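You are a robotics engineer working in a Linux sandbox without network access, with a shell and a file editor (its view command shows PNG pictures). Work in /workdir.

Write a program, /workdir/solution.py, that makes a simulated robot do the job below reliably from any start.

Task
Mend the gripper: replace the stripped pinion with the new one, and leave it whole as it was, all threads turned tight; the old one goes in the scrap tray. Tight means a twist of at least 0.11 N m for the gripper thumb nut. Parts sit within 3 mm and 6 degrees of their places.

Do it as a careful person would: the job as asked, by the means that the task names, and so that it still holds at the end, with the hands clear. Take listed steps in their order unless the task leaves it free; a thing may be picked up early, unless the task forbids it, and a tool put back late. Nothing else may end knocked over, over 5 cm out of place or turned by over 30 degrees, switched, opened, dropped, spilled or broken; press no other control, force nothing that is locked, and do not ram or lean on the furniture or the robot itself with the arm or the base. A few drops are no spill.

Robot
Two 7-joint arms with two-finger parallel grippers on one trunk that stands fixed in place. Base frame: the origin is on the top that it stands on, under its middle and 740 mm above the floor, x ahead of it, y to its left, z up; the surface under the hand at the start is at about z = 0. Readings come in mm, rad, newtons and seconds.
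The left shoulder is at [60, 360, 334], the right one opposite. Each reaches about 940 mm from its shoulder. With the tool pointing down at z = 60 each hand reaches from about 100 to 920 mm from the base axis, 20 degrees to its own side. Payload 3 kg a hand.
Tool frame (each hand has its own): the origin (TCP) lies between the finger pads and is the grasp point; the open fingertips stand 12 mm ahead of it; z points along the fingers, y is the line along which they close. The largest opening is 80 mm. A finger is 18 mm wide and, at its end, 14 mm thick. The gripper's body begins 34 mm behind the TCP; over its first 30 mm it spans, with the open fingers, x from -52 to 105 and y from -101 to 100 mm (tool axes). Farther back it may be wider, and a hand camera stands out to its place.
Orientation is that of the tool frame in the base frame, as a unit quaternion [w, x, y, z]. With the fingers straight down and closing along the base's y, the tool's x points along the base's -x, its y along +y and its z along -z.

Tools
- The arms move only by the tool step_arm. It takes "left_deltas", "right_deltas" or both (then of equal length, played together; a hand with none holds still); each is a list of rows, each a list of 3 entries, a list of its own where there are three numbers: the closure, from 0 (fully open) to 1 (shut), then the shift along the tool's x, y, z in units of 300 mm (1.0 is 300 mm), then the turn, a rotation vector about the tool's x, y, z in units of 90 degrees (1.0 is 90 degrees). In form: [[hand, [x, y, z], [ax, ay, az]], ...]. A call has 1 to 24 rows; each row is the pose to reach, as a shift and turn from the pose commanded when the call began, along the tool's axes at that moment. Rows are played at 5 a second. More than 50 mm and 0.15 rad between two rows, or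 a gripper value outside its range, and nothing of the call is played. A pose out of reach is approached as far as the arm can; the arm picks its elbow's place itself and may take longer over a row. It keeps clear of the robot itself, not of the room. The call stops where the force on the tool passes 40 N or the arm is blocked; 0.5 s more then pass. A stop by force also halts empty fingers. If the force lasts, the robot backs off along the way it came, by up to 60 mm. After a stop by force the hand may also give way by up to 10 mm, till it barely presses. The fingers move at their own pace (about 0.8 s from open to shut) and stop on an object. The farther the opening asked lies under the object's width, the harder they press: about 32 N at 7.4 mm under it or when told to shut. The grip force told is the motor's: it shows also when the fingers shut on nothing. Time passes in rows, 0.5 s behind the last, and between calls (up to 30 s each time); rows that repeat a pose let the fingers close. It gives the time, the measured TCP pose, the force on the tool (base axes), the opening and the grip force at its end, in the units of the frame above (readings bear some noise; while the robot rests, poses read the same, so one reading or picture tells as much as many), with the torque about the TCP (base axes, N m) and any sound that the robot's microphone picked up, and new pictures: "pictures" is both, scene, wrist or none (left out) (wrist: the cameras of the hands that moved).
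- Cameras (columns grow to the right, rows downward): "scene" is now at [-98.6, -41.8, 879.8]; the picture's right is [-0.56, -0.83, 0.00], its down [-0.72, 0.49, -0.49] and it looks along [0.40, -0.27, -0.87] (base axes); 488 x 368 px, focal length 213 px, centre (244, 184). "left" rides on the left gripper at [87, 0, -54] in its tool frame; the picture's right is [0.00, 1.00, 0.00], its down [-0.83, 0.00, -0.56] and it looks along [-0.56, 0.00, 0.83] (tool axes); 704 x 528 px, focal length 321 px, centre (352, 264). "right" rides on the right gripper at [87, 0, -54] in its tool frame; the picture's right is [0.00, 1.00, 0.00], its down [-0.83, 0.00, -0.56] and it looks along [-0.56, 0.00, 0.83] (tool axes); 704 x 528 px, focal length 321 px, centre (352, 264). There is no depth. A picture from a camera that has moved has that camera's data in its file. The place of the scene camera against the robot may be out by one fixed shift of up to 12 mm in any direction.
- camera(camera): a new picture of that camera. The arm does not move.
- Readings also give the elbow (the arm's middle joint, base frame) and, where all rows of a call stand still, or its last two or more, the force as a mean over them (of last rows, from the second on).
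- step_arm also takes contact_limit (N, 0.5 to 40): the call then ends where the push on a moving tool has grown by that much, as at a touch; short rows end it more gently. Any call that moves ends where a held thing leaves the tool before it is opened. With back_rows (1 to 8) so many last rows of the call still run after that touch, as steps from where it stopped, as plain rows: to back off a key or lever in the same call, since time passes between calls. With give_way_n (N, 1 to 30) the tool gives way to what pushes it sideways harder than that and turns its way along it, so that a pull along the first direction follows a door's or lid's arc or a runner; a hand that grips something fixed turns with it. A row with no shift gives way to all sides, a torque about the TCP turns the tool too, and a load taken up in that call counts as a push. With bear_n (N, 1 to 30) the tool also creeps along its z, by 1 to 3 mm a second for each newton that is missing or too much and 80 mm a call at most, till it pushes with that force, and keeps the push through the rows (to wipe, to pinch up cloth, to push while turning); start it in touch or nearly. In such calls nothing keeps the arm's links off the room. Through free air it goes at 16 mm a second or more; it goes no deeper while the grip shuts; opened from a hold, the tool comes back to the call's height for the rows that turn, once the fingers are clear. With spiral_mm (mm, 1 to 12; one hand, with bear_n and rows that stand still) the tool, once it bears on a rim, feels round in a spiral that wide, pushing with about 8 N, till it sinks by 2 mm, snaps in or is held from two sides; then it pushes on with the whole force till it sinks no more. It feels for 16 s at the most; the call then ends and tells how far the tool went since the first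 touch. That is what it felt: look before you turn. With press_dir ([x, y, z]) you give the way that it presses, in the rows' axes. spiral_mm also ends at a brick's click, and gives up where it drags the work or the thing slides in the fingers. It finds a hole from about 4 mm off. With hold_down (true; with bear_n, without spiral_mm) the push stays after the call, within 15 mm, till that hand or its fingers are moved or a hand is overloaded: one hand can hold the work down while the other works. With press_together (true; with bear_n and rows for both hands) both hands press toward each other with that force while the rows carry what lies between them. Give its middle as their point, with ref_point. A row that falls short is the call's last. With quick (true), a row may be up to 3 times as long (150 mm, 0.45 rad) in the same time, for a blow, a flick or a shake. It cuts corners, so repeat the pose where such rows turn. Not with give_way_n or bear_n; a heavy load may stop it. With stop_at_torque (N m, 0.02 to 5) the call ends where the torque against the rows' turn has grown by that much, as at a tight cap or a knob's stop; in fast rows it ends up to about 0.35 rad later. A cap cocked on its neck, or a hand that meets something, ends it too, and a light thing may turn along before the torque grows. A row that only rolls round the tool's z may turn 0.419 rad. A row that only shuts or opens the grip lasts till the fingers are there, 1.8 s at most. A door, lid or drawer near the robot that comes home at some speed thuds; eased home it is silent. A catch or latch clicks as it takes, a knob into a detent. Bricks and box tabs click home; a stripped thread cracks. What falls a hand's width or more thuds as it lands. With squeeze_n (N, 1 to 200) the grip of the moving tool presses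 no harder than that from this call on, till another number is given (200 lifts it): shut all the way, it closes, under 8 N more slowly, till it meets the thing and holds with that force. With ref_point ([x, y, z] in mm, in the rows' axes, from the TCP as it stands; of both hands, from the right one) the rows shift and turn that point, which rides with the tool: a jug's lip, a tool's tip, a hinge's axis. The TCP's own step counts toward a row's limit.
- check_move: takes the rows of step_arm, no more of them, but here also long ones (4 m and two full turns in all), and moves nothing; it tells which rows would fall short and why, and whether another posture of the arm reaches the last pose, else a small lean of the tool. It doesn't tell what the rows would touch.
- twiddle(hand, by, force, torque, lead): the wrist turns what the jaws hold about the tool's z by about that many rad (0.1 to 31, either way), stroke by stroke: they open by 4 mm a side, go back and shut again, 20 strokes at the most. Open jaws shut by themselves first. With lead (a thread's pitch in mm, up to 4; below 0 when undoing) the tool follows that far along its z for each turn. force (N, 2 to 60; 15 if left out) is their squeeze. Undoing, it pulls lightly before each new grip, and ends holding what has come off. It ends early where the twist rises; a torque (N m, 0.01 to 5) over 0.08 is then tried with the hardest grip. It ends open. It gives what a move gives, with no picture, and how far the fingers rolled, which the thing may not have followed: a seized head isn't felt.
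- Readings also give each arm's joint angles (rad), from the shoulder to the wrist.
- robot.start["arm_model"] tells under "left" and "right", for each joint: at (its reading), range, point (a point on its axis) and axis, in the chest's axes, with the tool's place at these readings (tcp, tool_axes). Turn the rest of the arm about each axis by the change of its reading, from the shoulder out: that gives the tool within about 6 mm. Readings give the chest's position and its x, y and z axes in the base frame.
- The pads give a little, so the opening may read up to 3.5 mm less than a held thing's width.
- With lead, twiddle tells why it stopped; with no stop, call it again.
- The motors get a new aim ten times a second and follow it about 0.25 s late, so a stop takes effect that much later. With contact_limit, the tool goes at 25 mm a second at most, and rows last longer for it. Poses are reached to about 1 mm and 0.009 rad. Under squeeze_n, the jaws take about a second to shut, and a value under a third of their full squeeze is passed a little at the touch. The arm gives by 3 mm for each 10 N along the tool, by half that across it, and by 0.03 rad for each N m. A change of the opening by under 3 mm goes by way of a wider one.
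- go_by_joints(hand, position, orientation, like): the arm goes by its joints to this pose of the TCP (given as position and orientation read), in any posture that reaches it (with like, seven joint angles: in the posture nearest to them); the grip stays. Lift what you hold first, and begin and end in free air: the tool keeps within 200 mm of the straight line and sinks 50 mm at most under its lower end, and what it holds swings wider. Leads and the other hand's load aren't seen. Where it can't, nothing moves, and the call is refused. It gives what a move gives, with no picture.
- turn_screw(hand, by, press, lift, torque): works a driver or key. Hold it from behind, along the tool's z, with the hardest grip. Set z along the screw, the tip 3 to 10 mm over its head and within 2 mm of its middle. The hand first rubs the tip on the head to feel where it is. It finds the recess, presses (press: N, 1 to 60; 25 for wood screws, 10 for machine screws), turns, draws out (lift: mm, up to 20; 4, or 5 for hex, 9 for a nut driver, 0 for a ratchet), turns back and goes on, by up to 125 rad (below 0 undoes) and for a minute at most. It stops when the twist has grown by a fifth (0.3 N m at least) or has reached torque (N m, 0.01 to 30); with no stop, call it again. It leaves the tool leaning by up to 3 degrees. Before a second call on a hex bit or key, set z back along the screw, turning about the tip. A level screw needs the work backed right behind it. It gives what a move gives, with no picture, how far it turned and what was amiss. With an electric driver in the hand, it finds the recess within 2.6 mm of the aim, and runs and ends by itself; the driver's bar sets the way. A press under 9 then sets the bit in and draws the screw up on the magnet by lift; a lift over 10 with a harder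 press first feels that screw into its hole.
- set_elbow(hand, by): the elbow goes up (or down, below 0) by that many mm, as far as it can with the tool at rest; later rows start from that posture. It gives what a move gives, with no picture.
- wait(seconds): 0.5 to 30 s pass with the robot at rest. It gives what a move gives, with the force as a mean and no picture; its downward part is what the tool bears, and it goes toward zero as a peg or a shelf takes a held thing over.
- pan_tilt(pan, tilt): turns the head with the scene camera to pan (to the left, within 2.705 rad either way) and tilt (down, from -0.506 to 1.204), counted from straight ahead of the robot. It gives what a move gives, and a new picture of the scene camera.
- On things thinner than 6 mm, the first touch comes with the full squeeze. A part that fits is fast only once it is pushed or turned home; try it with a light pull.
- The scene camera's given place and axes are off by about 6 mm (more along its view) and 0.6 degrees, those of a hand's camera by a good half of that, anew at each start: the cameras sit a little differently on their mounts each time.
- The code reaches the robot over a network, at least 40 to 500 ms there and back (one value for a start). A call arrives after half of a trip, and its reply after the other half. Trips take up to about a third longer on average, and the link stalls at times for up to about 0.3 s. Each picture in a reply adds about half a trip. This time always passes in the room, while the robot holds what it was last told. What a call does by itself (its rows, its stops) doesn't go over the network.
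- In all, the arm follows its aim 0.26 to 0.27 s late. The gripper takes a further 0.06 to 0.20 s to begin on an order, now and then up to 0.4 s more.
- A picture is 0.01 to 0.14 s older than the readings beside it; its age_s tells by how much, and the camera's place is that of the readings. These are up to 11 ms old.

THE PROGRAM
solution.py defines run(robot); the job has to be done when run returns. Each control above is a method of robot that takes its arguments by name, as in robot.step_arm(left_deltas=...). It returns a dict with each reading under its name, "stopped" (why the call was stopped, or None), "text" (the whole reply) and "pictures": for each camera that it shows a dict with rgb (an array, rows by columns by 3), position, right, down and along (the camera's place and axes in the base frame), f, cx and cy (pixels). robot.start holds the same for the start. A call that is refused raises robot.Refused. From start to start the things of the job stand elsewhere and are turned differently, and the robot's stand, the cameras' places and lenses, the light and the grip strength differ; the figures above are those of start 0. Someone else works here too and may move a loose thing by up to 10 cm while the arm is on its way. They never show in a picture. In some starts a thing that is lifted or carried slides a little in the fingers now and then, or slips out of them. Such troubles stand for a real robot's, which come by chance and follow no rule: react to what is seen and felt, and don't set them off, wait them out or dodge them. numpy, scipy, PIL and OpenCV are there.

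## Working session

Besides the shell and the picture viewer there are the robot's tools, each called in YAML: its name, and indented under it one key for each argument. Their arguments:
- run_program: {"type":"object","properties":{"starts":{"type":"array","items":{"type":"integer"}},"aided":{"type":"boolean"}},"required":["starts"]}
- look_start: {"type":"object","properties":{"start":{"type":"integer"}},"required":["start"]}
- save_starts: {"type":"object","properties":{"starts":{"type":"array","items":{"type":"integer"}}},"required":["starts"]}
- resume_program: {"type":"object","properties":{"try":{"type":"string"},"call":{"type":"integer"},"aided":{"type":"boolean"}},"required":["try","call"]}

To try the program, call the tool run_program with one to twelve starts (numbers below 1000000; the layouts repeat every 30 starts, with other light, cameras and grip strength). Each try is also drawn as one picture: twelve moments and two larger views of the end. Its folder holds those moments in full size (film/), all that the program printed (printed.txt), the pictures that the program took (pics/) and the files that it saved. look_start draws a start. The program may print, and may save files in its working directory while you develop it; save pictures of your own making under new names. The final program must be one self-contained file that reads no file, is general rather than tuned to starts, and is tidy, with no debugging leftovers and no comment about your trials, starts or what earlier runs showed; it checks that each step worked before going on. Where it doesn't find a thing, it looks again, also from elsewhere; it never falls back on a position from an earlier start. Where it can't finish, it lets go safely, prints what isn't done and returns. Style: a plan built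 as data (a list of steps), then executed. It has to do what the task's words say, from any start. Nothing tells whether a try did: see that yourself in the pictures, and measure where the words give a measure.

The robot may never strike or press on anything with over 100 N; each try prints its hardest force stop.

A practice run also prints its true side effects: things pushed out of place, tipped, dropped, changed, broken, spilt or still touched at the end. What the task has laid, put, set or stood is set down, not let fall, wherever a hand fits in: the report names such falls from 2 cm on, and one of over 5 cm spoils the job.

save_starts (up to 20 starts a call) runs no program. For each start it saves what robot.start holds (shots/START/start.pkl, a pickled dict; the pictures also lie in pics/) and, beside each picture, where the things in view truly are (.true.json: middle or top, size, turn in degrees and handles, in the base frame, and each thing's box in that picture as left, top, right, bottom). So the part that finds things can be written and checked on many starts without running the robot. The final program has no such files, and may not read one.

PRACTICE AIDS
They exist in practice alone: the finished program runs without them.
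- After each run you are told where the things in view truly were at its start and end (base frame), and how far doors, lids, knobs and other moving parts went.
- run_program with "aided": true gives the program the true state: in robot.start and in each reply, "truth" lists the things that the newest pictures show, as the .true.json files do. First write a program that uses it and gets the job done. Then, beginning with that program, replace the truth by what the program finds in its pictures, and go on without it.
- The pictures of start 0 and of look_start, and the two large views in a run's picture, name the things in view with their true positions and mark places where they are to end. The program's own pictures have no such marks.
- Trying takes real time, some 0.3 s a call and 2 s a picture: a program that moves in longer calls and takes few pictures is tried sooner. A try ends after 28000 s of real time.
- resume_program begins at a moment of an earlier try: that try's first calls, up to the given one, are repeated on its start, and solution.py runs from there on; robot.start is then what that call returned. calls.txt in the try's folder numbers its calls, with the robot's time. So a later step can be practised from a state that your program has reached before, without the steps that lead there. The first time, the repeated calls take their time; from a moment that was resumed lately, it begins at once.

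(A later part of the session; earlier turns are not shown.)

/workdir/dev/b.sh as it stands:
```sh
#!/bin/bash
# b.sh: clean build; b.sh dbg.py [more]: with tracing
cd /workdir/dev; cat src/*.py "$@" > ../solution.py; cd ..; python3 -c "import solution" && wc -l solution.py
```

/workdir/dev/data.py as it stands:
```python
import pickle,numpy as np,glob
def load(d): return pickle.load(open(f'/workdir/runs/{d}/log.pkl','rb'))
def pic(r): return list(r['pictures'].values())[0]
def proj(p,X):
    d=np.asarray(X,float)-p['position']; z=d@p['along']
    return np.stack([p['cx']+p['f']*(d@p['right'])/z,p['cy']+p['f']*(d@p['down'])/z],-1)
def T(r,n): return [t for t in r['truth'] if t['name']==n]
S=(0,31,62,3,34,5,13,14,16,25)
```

View /tmp/m1.png

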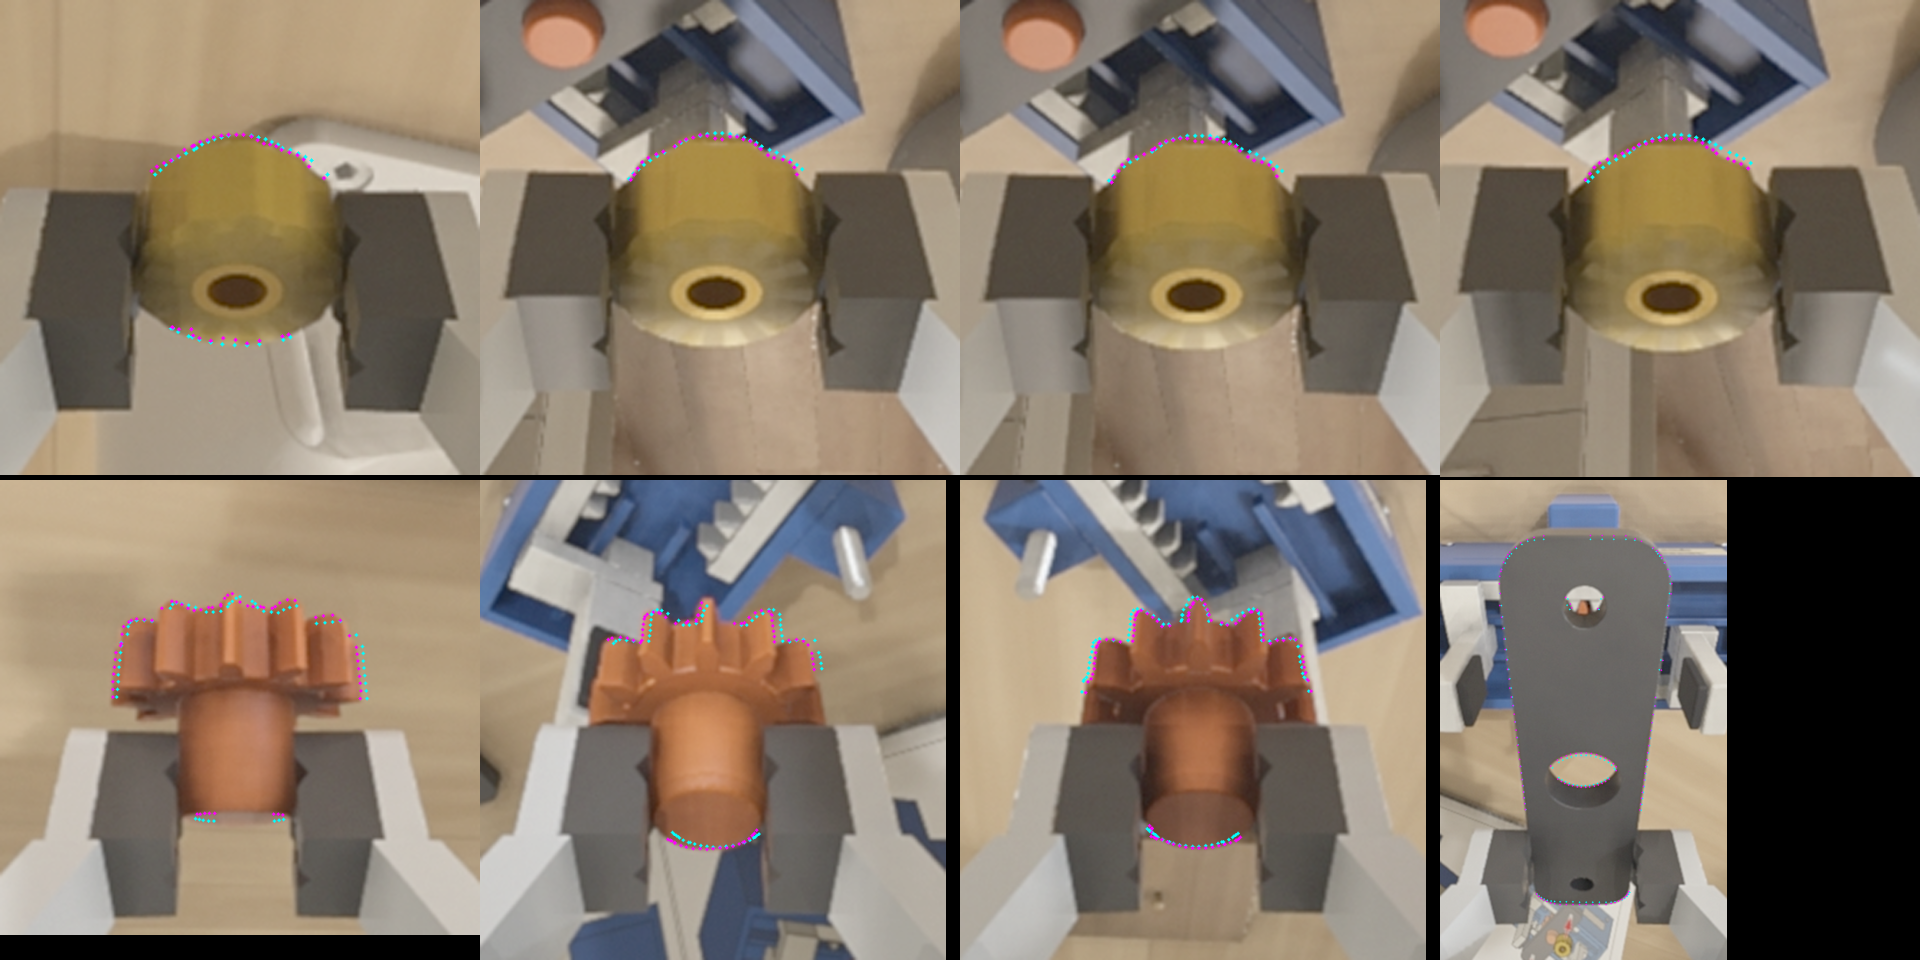

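```bash
cd /workdir/dev; wc -l src/*.py dbg.py tools.py b.sh; cat src/a_geometry.py src/b_vision.py
```

```text
  140 src/a_geometry.py
  213 src/b_vision.py
  178 src/c_hand.py
  654 src/d_job.py
  112 dbg.py
   40 tools.py
    3 b.sh
 1340 total
"""Mend the gripper on the bench: put the new pinion in place of the stripped one.

The hand cameras find the things by colour and measure them by fitting their outlines.
Lengths are in mm and angles in rad; a pose is a 4 x 4 matrix in the base frame.
"""
from dataclasses import dataclass
from functools import cache
from itertools import chain

import cv2
import numpy as np
from numpy.linalg import inv, norm
from scipy import ndimage
from scipy.optimize import least_squares
from scipy.spatial.transform import Rotation

PI = np.pi


class Fault(Exception):
    """A step has not worked out; it may be tried again."""


# ---------------------------------------------------------------- Poses

def frame(position=(0, 0, 0), turn=(0, 0, 0)):
    pose = np.eye(4)
    pose[:3, :3] = Rotation.from_rotvec(turn).as_matrix()
    pose[:3, 3] = position
    return pose


def flat(x, y, z, yaw=0.0):
    return frame((x, y, z), (0, 0, yaw))


def pointing(position, yaw, pitch=0.0):
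    """A tool that points down; at yaw 0 its camera is on the robot's side."""
    return flat(*position, yaw) @ frame(turn=(0, PI + pitch, 0))


def raised(pose, by):
    return frame((0, 0, by)) @ pose


def drawn_back(tool, by):
    return tool @ frame((0, 0, -by))


def carry(pose, points):
    return np.asarray(points, float) @ pose[:3, :3].T + pose[:3, 3]


def heading(pose):
    return np.arctan2(-pose[0, 1], pose[1, 1])


def tilt(pose):
    return np.arccos(np.clip(pose[2, 2], -1, 1))


def rotvec(pose):
    return Rotation.from_matrix(pose[:3, :3]).as_rotvec()


def apart(a, b):
    return norm(a[:2, 3] - b[:2, 3])


def wrap(angle, period=2 * PI):
    return (angle + period / 2) % period - period / 2


# ---------------------------------------------------------------- Shapes

def circle(radius, x=0.0):
    angles = np.arange(24) * PI / 12
    return np.c_[x + radius * np.cos(angles), radius * np.sin(angles)]


def oblong(half_x, half_y, corner=0.0, x=0.0, y=0.0):
    arc = np.linspace(0, PI / 2, 5) if corner else np.zeros(1)
    return np.vstack([np.c_[x + sx * (half_x - corner) + corner * np.cos(arc + k * PI / 2),
                            y + sy * (half_y - corner) + corner * np.sin(arc + k * PI / 2)]
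                      for k, (sx, sy) in enumerate(((1, 1), (-1, 1), (-1, -1), (1, -1)))])


def ring(outline, z):
    return np.c_[outline, np.full(len(outline), z)]


def prism(outline, low, high, upper=None):
    return np.stack([ring(outline, low), ring(outline if upper is None else upper, high)])


def sides(corners):
    return list(zip(corners, np.roll(corners, 1, 0)))


def along_edges(edges, spacing):
    """Points along the edges, and the edges' direction at each."""
    points, tangents = [], []
    for a, b in edges:
        n = int(np.ceil(norm(b - a) / spacing))
        points += [a + (b - a) * (i + 0.5) / n for i in range(n)]
        tangents += [(b - a) / norm(b - a)] * n
    return np.array(points), np.array(tangents)


class Shape:
    """A thing's looks: convex solids of one colour, with bores through them and sharp rims on them.

    It looks the same again after a turn by `period` (0: round). `fair` is the share of its
    outline that a picture has to bear out.
    """

    def __init__(self, colour, solids, period, fair, spacing, bores=(), rims=()):
        self.colour, self.solids, self.bores, self.period, self.fair = colour, solids, bores, period, fair
        self.edges = along_edges([edge for low, high in [*solids, *bores]
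                                  for edge in [*zip(low, high), *sides(low), *sides(high)]], spacing)
        self.rims = along_edges([edge for rim in rims for edge in sides(rim)], spacing) if rims else None
        self.points = self.edges[0]
        self.height = self.points[:, 2].max()
        self.radius = norm(self.points[:, :2], axis=1).max()
        self.yaws = np.arange(0, period, PI / 12) if period else [0.0]


TOOTH = np.array([[12.2, -2.05], [14.5, -1.85], [17.3, -0.65], [17.3, 0.65], [14.5, 1.85], [12.2, 2.05]])
GEAR = [prism(circle(12.8), 1, 9.5), prism(circle(7.9), 9.5, 23), prism(circle(7.9), 23, 24.1, circle(6.8)),
        *(carry(flat(0, 0, 0, k * PI / 6), prism(TOOTH, 1, 9.5)) for k in range(12))]
NEW_PINION = Shape('orange', GEAR, PI / 6, 0.55, 1.2)
OLD_PINION = Shape('grey', GEAR, PI / 6, 0.4, 1.2)
NUT = Shape('yellow', [prism(circle(7), 0, 5.5), prism(circle(11.85), 5.5, 15.2),
                       prism(circle(11.85), 15.2, 15.9, circle(11.1))], 0, 0.6, 1.5)
BRIDGE = Shape('black', [prism(oblong(50, 14, 6), 0.3, 7.7)], PI, 0.4, 2,
               bores=[prism(circle(radius, x), 0.3, 7.7) for radius, x in ((3.5, -40), (8.3, 0), (3.5, 40))])
HOUSING = Shape('blue', [prism(oblong(69.6, 30.5), 0.2, 47), prism(oblong(11.6, 49.5), 0.2, 47)], PI, 0.33, 3,
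                rims=[ring(oblong(69.8, 30.6), 47), ring(oblong(66, 25.4), 47)])
TRAY = Shape('red', [prism(oblong(60, 45, 10), 0, 24)], PI, 0.35, 3)


# ---------------------------------------------------------------- Seeing

def sample(image, pixels, order=1):
    return ndimage.map_coordinates(image, [pixels[..., 1], pixels[..., 0]], order=order)


def morph(mask, operation, size):
    kernel = cv2.getStructuringElement(cv2.MORPH_ELLIPSE, (int(size) | 1,) * 2)
    return cv2.morphologyEx(mask.astype(np.uint8), operation, kernel) > 0


def patches(mask, least):
    """The connected patches of a mask that have at least so many pixels."""
    count, labels, stats, _ = cv2.connectedComponentsWithStats(mask.astype(np.uint8))
    return [labels == k for k in range(1, count) if stats[k, cv2.CC_STAT_AREA] >= least]


class View:
    """One picture with its camera. Tints are taken against the bench's wood, which cancels the light."""
    FINE = 3

    def __init__(self, picture, mount, fingers):
        axes = Rotation.from_matrix(np.c_[picture['right'], picture['down'], picture['along']])
        self.given = frame(picture['position'], axes.as_rotvec())
        self.pose = self.given @ mount
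        self.f, self.centre = picture['f'], np.array([picture['cx'], picture['cy']]) - 0.5
        self.rgb = picture['rgb'].astype(np.float32)
        self.size = self.rgb.shape[:2]
        self.clear = self.draw(fingers, fine=1) == 0
        log = np.log(cv2.GaussianBlur(self.rgb, (0, 0), 0.8) + 6)
        tints = np.stack([log[..., 0] - log[..., 1], log[..., 1] - log[..., 2], log[..., 1]])
        woody = (abs(tints[0] - 0.23) < 0.12) & (abs(tints[1] - 0.38) < 0.2)
        if not woody.any():
            raise Fault('the bench is not in the picture')
        red, warm, self.light = tints - np.median(tints[:, woody], 1)[:, None, None]
        cool = -red - warm
        tests = {'yellow': [(warm - 0.25) / 0.12, (0.25 - red) / 0.1],
                 'orange': [(red - 0.24) / 0.1, (warm + 0.02) / 0.08],
                 'red': [(red - 0.42) / 0.15, (0.02 - warm) / 0.08],
                 'blue': [(cool - np.clip(cool, 0.3, 0.8)) / 0.2],
                 'grey': [(cool - 0.2) / 0.1, (0.8 - cool) / 0.15],
                 'black': [(cool - 0.2) / 0.1, (0.8 - cool) / 0.15, (-0.5 - self.light) / 0.2],
                 'white': [(cool - 0.15) / 0.1, (self.light + 0.45) / 0.2],
                 'wood': [(0.13 - abs(red)) / 0.05, (0.15 - abs(cool)) / 0.05 + 2 * (cool < 0)]}
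        self.colours = {name: np.clip(np.min(test, 0), -1, 1) * self.clear for name, test in tests.items()}

    def project(self, points, camera=None):
        rays = carry(inv(self.pose if camera is None else camera), points)
        return self.centre + self.f * rays[..., :2] / np.maximum(rays[..., 2:], 1)

    def ray(self, pixel):
        ray = self.pose[:3, :3] @ np.r_[(pixel - self.centre) / self.f, 1]
        return ray / norm(ray)

    def on_level(self, pixel, z):
        ray = self.ray(pixel)
        return self.pose[:3, 3] + ray * (z - self.pose[2, 3]) / min(ray[2], -1e-3)

    def draw(self, solids, bores=(), fine=FINE):
        """The mask of what the solids cover, at `fine` times the picture's size."""
        def hull(points):
            pixels = (self.project(points.reshape(-1, 3)) + 0.5) * fine - 0.5
            return cv2.convexHull(np.clip(pixels, -1e4, 1e4).astype(np.float32))

        mask = np.zeros(np.multiply(self.size, fine), np.uint8)
        for solid in solids:
            cv2.fillConvexPoly(mask, np.int32(np.round(hull(solid))), 1)
        for low, high in bores:
            area, through = cv2.intersectConvexConvex(hull(low), hull(high))
            if area > 0:
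                cv2.fillConvexPoly(mask, np.int32(np.round(through)), 0)
        return mask

    def cover(self, shape, pose):
        return (self.draw([carry(pose, solid) for solid in shape.solids], fine=1) > 0) & self.clear

    def sightings(self, shape):
        """(likeness, rough pose) of the patches on the bench that could be the shape, the best first."""
        by_wood = morph(morph(self.colours['wood'] > 0, cv2.MORPH_OPEN, 5), cv2.MORPH_DILATE, 11)
        mask = np.zeros(self.size, bool)
        for patch in patches(self.colours[shape.colour] > 0, 25):
            if by_wood[morph(patch, cv2.MORPH_GRADIENT, 3)].mean() > 0.15:
                mask |= patch
        found = []
        for group in patches(morph(mask, cv2.MORPH_DILATE, 0.7 * shape.radius * self.f / self.pose[2, 3]), 60):
            hull = cv2.convexHull(cv2.findNonZero(np.uint8(group & mask)))
            patch = cv2.fillConvexPoly(np.zeros(self.size, np.uint8), hull, 1) > 0
            x, y, _ = self.on_level(np.array(ndimage.center_of_mass(patch))[::-1], shape.height / 2)
            poses = [flat(x, y, 0, yaw) for yaw in shape.yaws]
            likeness = [(cover & patch).sum() / (cover | patch).sum() for cover in (self.cover(shape, p) for p in poses)]
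            if max(likeness) > 0.35:
                found.append((max(likeness), poses[np.argmax(likeness)]))
        return sorted(found, key=lambda sighting: -sighting[0])

    def outline(self, shape, pose, reach):
        """Seek the picture's edges within `reach` pixels of the shape's outline.

        Gives the shape's points that have an edge, their normals in the picture, where the edges
        lie along these, and how many points were tried.
        """
        on_rims = shape.rims is not None and reach <= 3
        points, tangents = shape.rims if on_rims else shape.edges
        at = self.project(carry(pose, points))
        along = self.project(carry(pose, points + 0.1 * tangents)) - at
        normal = along[:, ::-1] * (1, -1) / (norm(along, axis=1)[:, None] + 1e-9)
        keep = sample(self.clear, at, 0)
        if not on_rims:
            mask = self.draw([carry(pose, s) for s in shape.solids], [carry(pose, b) for b in shape.bores])
            inner, outer = (sample(mask, (at + s * normal + 0.5) * self.FINE - 0.5, 0).astype(int) for s in (-0.4, 0.4))
            keep &= inner != outer
            normal *= (inner - outer)[:, None]
        points, at, normal = points[keep], at[keep], normal[keep]

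        steps = np.arange(-reach - 2, reach + 2.01, 0.25)
        across = at[:, None] + steps[:, None] * normal[:, None]
        colour = sample(self.colours[shape.colour], across)
        slope = sum(ndimage.gaussian_filter1d(sample(self.rgb[..., c], across), 2.5, order=1) ** 2 for c in range(3))
        shifts, middle = steps[8:-8], slope[:, 8:-8]
        if on_rims:
            peak = (middle >= slope[:, 7:-9]) & (middle > slope[:, 9:-7]) & (middle > 1)
            score = peak * middle ** 0.5 * np.exp(-(shifts / reach) ** 2) * (colour.max(1, keepdims=True) > 0)
        else:
            total = np.cumsum(colour, 1)
            inside, outside = (total[:, 8:-8] - total[:, :-16]) / 8, (total[:, 8:-8] - total[:, 16:]) / 8
            score = (np.minimum(inside, outside) > 0.1) * (inside + outside + 0.5 - 0.5 * abs(shifts) / reach)
        rough = shifts[score.argmax(1)]
        weight = slope ** 2 * np.exp(-((steps - rough[:, None]) / (0.8 if on_rims else 1.5)) ** 4) + 1e-30
        place = (at * normal).sum(1) + weight @ steps / weight.sum(1)
        found = score.max(1) > 0
        return points[found], normal[found], place[found], len(points)


@dataclass
class Match:
    pose: np.ndarray
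    quality: float
    good: bool
    mount: np.ndarray


ON_LEVEL = (10, 10, 0, 0, 0, 0.2)
ANY_WAY = (10, 10, 10, 0.3, 0.3, 0.3)
NEAR, WIDE = (12, 6, 3, 2, 2), (40, 25, 12, 6, 4, 3, 2, 2)


def fit(views, shape, pose, freedom, reaches=NEAR, axes=None, calibrate=False):
    """Move the shape till its outline lies on the edges in the views.

    `freedom` is the likely shift and turn along `axes` (the base's, if none are given).
    With `calibrate`, the camera's seat on the hand is fitted along with it.
    """
    axes = frame(pose[:3, 3]) if axes is None else axes
    spread = np.r_[freedom, np.array([4, 4, 4, 0.006, 0.006, 0.006]) * calibrate]
    free = np.flatnonzero(spread)

    def unpack(x):
        move = np.zeros(12)
        move[free] = x * spread[free]
        return axes @ frame(move[:3], move[3:6]) @ inv(axes) @ pose, frame(move[6:9], move[9:])

    def cameras(mount):
        return [view.given @ mount if calibrate else view.pose for view in views]

    def misfit(x):
        moved, mount = unpack(x)
        return np.concatenate([(view.project(carry(moved, points), camera) * normal).sum(1) - place
                               for view, camera, (points, normal, place, _) in zip(views, cameras(mount), edges)])

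    def cost(x, scale):
        error = misfit(x)
        return np.r_[error / (1 + (error / scale) ** 2) ** 0.25 / 1.5, x]

    x = np.zeros(len(free))
    for reach in reaches:
        edges = [view.outline(shape, unpack(x)[0], reach) for view in views]
        x = least_squares(cost, x, max_nfev=12, args=(0.25 * reach,)).x
        for view, camera in zip(views, cameras(unpack(x)[1])):
            view.pose = camera
    quality = (abs(misfit(x)) < 1.2).sum() / max(sum(edge[3] for edge in edges), 20)
    return Match(unpack(x)[0], quality, quality >= shape.fair, unpack(x)[1])


def best(matches):
    return max(matches, key=lambda match: match.quality)


class Bench:
    """A map from the overview: where the bench is bare, and how high things stand on it."""
    CELL = 5
    LEAFLET_SLOPE, LEAFLET_TOP, CLUTTER_TOP = 1.9, 280, 75

    def __init__(self, views, housing):
        self.cells = np.moveaxis(np.mgrid[100:750:self.CELL, -750:750:self.CELL, :1], 0, -1)[:, :, 0].astype(float)
        seen, taken, white, dull = np.zeros((4, *self.cells.shape[:2]), bool)
        for view in views:
            pixels = view.project(self.cells)
            edges = ndimage.gaussian_gradient_magnitude(cv2.medianBlur(view.light, 5), 1.5)
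            plain = (view.colours['wood'] > 0) & (edges < 0.045)
            seen |= sample(view.clear, pixels, 0)
            taken |= sample(morph(view.clear & ~plain, cv2.MORPH_DILATE, 3), pixels, 0)
            white |= sample(view.colours['white'], pixels) > 0
            dull |= sample(view.colours['grey'], pixels) > 0
        self.room = ndimage.distance_transform_edt(np.pad(seen & ~taken, 1))[1:-1, 1:-1] * self.CELL

        ahead = self.cells[..., 0] > 220
        clutter = morph(dull, cv2.MORPH_OPEN, 5) & ahead & (norm(self.cells - housing[:3, 3], axis=2) > 230)
        sheets = morph(ndimage.binary_fill_holes(morph(white & ahead, cv2.MORPH_CLOSE, 3)), cv2.MORPH_OPEN, 9)
        behind = np.cumsum(sum(patches(sheets, 600), np.zeros_like(seen)), 0) > 0
        ramp = np.minimum(np.cumsum(behind, 0) * self.CELL * self.LEAFLET_SLOPE, self.LEAFLET_TOP)
        self.heights = np.maximum(ndimage.maximum_filter1d(ramp, 7, axis=1), clutter * ~behind * self.CLUTTER_TOP)
        self.tops = np.dstack([self.cells[..., :2], self.heights])[self.heights > 0]
```

```bash
cd /workdir/dev; cat src/c_hand.py
```

```text
# ---------------------------------------------------------------- Moving

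class Hand:
    """One arm. `aim` is the pose last commanded, `pose` the one last measured.

    `load` is the part in its fingers, and `hold` that part's pose in the tool frame.
    """
    OPEN = 80

    def __init__(self, robot, side):
        self.robot, self.side = robot, side
        self.outward = 1 if side == 'left' else -1
        self.shoulder = np.array([60.0, 360.0 * self.outward])
        self.mount, self.calibrated = np.eye(4), False
        self.load = self.hold = None
        self.read(robot.start)
        self.aim, self.opening = self.pose, self.OPEN

    def read(self, reply):
        w, x, y, z = reply[self.side + '_orientation']
        self.pose = frame(reply[self.side + '_position'], Rotation.from_quat([x, y, z, w]).as_rotvec())
        self.width = reply[self.side + '_grip_width']
        self.reply = reply

    def polar(self, point):
        """A point's distance and bearing from the shoulder, and its height."""
        x, y = point[:2] - self.shoulder
        return np.array([np.hypot(x, y), np.arctan2(y, x), point[2]])

    def point(self, distance, bearing, z):
        return np.r_[self.shoulder + distance * np.array([np.cos(bearing), np.sin(bearing)]), z]

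    def easy_yaw(self, point):
        """The yaw at which the last joint is in the middle of its range."""
        return self.polar(point)[1] - self.outward * PI / 4

    def yaw(self, pose):
        easy = self.easy_yaw(pose[:3, 3])
        return easy + wrap(heading(pose) - easy)

    def line(self, start, goal, pace=40):
        """Poses from start to goal, `pace` mm apart, that swing round the shoulder."""
        a, b = self.polar(start[:3, 3]), self.polar(goal[:3, 3])
        spin = self.yaw(goal) - self.yaw(start)
        lean = rotvec(inv(flat(0, 0, 0, spin) @ start) @ goal)
        count = int(max(norm((b - a) * (1, max(a[0], b[0]), 1)) / pace, (abs(spin) + norm(lean)) / 0.14)) + 1
        poses = []
        for t in np.arange(1, count + 1) / count:
            pose = flat(0, 0, 0, t * spin) @ start @ frame(turn=t * lean)
            pose[:3, 3] = self.point(*(a + t * (b - a)))
            poses.append(pose)
        return poses

    def rows(self, poses, opening):
        steps = [inv(self.aim) @ pose for pose in poses]
        return {self.side + '_deltas': [[1 - opening / self.OPEN, (step[:3, 3] / 300).tolist(),
                                         (rotvec(step) / (PI / 2)).tolist()] for step in steps]}

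    def reaches(self, poses):
        some = poses[::-int(np.ceil(len(poses) / 24))][::-1]
        try:
            return 'every row is in reach' in self.robot.check_move(**self.rows(some, self.opening))['text']
        except self.robot.Refused:
            return False

    def follow(self, poses, opening=None, **options):
        """Go through the poses. Tells whether a touch or twist named in `options` ended the move."""
        self.opening = self.opening if opening is None else opening
        for first in range(0, len(poses), 24):
            some = poses[first:first + 24]
            self.read(self.robot.step_arm(**self.rows(some, self.opening), **options))
            stop, short = self.reply['stopped'] or '', 'out of reach' in self.reply['text']
            self.aim = self.pose if stop or short or 'bear_n' in options else some[-1]
            if self.load and ('left the tool' in stop or self.width < self.load.width - 4.5):
                part, self.load = self.load, None
                part.pose, part.known = flat(*self.pose[:2, 3], 0), False
                raise Fault(f'the {part.name} slipped out of the fingers')
            if 'asked' in stop:
                return True
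            if stop or short:
                raise Fault(stop or 'a pose was out of reach')
        return False

    def go(self, goal=None, opening=None, pace=40, **options):
        return self.follow(self.line(self.aim, self.aim if goal is None else goal, pace), opening, **options)

    def settle(self, goal):
        """Take out what the arm stands off the goal."""
        for _ in range(5):
            error = goal[:3, 3] - self.pose[:3, 3]
            if norm(error[:2]) < 0.3 and abs(error[2]) < 1:
                return
            self.go(frame(0.7 * error) @ self.aim)

    def close_on(self, part):
        self.follow([self.aim] * 2, part.width - 8.5)
        if abs(self.width - part.width) > 3:
            self.go(opening=part.opening)
            raise Fault(f'the fingers did not close on the {part.name}')

    def lift_force(self):
        """The mean upward force on the tool at rest."""
        self.follow([self.aim] * 8)
        return self.reply[self.side + '_mean force'][2]

    def look(self):
        self.follow([self.aim], pictures='wrist')
        y = self.width / 2
        finger = [prism(oblong(10.5, 8, y=y + 7.5), -9, 13.5),
                  prism(oblong(12, 14, y=y + 20), -40, -6, oblong(11, 8, y=y + 9))]
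        fingers = [carry(self.pose, solid * (1, side, 1)) for solid in finger for side in (1, -1)]
        return View(self.reply['pictures'][self.side], self.mount, fingers)

    def clearance(self, pose, opening, tops):
        """How far the hand at this pose stays from the bench and from obstacles, given by their tops."""
        half = opening / 2
        boxes = [(-10, 10, half + 14, 12), (-12, 12, half + 24, -6), (-35, 35, 101, -34), (-52, 105, 50, -34)]
        if self.load:
            boxes.append((-25, 80, 20, 28))
        x, y, z = carry(inv(pose), tops[norm(tops[:, :2] - pose[:2, 3], axis=1) < 220]).T
        gaps = [np.max([near - x, x - far, abs(y) - wide, z - front], 0).min(initial=99) for near, far, wide, front in boxes]
        lowest = min(carry(pose, ring(oblong((far - near) / 2, wide, x=(far + near) / 2), front))[:, 2].min()
                     for near, far, wide, front in boxes[:4])
        return min(gaps) if lowest > 1.5 else -1


class Strokes:
    """A hand that stands at a thumb nut and turns it, stroke by stroke, between two yaws.

    It presses down all the while, for nothing else keeps the housing from turning along.
    """
    PRESS = 8

    def __init__(self, hand, nut, low, high):
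        self.hand, self.nut, self.low, self.high = hand, nut, low, high
        self.place = hand.aim[:3, 3].copy()
        self.travel = self.place[2] + np.array([TIGHT_TOP, LOOSE_TOP]) + 2 - hand.pose[2, 3]

    def at(self, yaw, dz=0.0):
        return pointing(self.place + (0, 0, dz), yaw)

    def roll(self, start, turn, step, dz=0.0, rise=0.0):
        count = int(abs(turn) / step) + 1
        return [self.at(start + turn * k / count, dz + rise * k / count) for k in range(1, count + 1)]

    def stroke(self, turn, step, press=PRESS, **options):
        """One stroke, which undoes the nut if `turn` is above 0. Tells whether the twist ended it."""
        hand = self.hand
        start = (self.low + self.high - turn) / 2
        hand.follow(self.roll(hand.yaw(hand.aim), start - hand.yaw(hand.aim), 0.4))
        hand.follow([self.at(start, -press * share) for share in (0, 0.4, 0.7, 0.9, 1)], self.nut.width - 8.5)
        if abs(hand.width - self.nut.width) > 3:
            raise Fault(f'the fingers did not close on the {self.nut.name}')
        rise = np.clip(self.place[2] + LEAD * turn / (2 * PI), *self.travel) - self.place[2]
        tight = hand.follow(self.roll(start, turn, step, -press, rise), **options)
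        self.place[2] += 0 if tight else rise
        hand.go(self.at(hand.yaw(hand.aim)))
        hand.go(opening=self.nut.opening)
        return tight

    def wind(self, turns, step, **options):
        count = int(np.ceil(abs(turns) * 2 * PI / (self.high - self.low)))
        return any(self.stroke(turns * 2 * PI / count, step, **options) for _ in range(count))

    def is_free(self):
        """Lift the nut a little: while the thread still holds, the housing hangs on it."""
        hand, middle = self.hand, self.at((self.low + self.high) / 2)
        hand.go(middle)
        empty = hand.lift_force()
        hand.close_on(self.nut)
        hand.go(raised(middle, 4), pace=2)
        free = hand.lift_force() > empty - 0.9
        if not free:
            hand.go(middle, pace=2)
            hand.go(opening=self.nut.opening)
        return free
```

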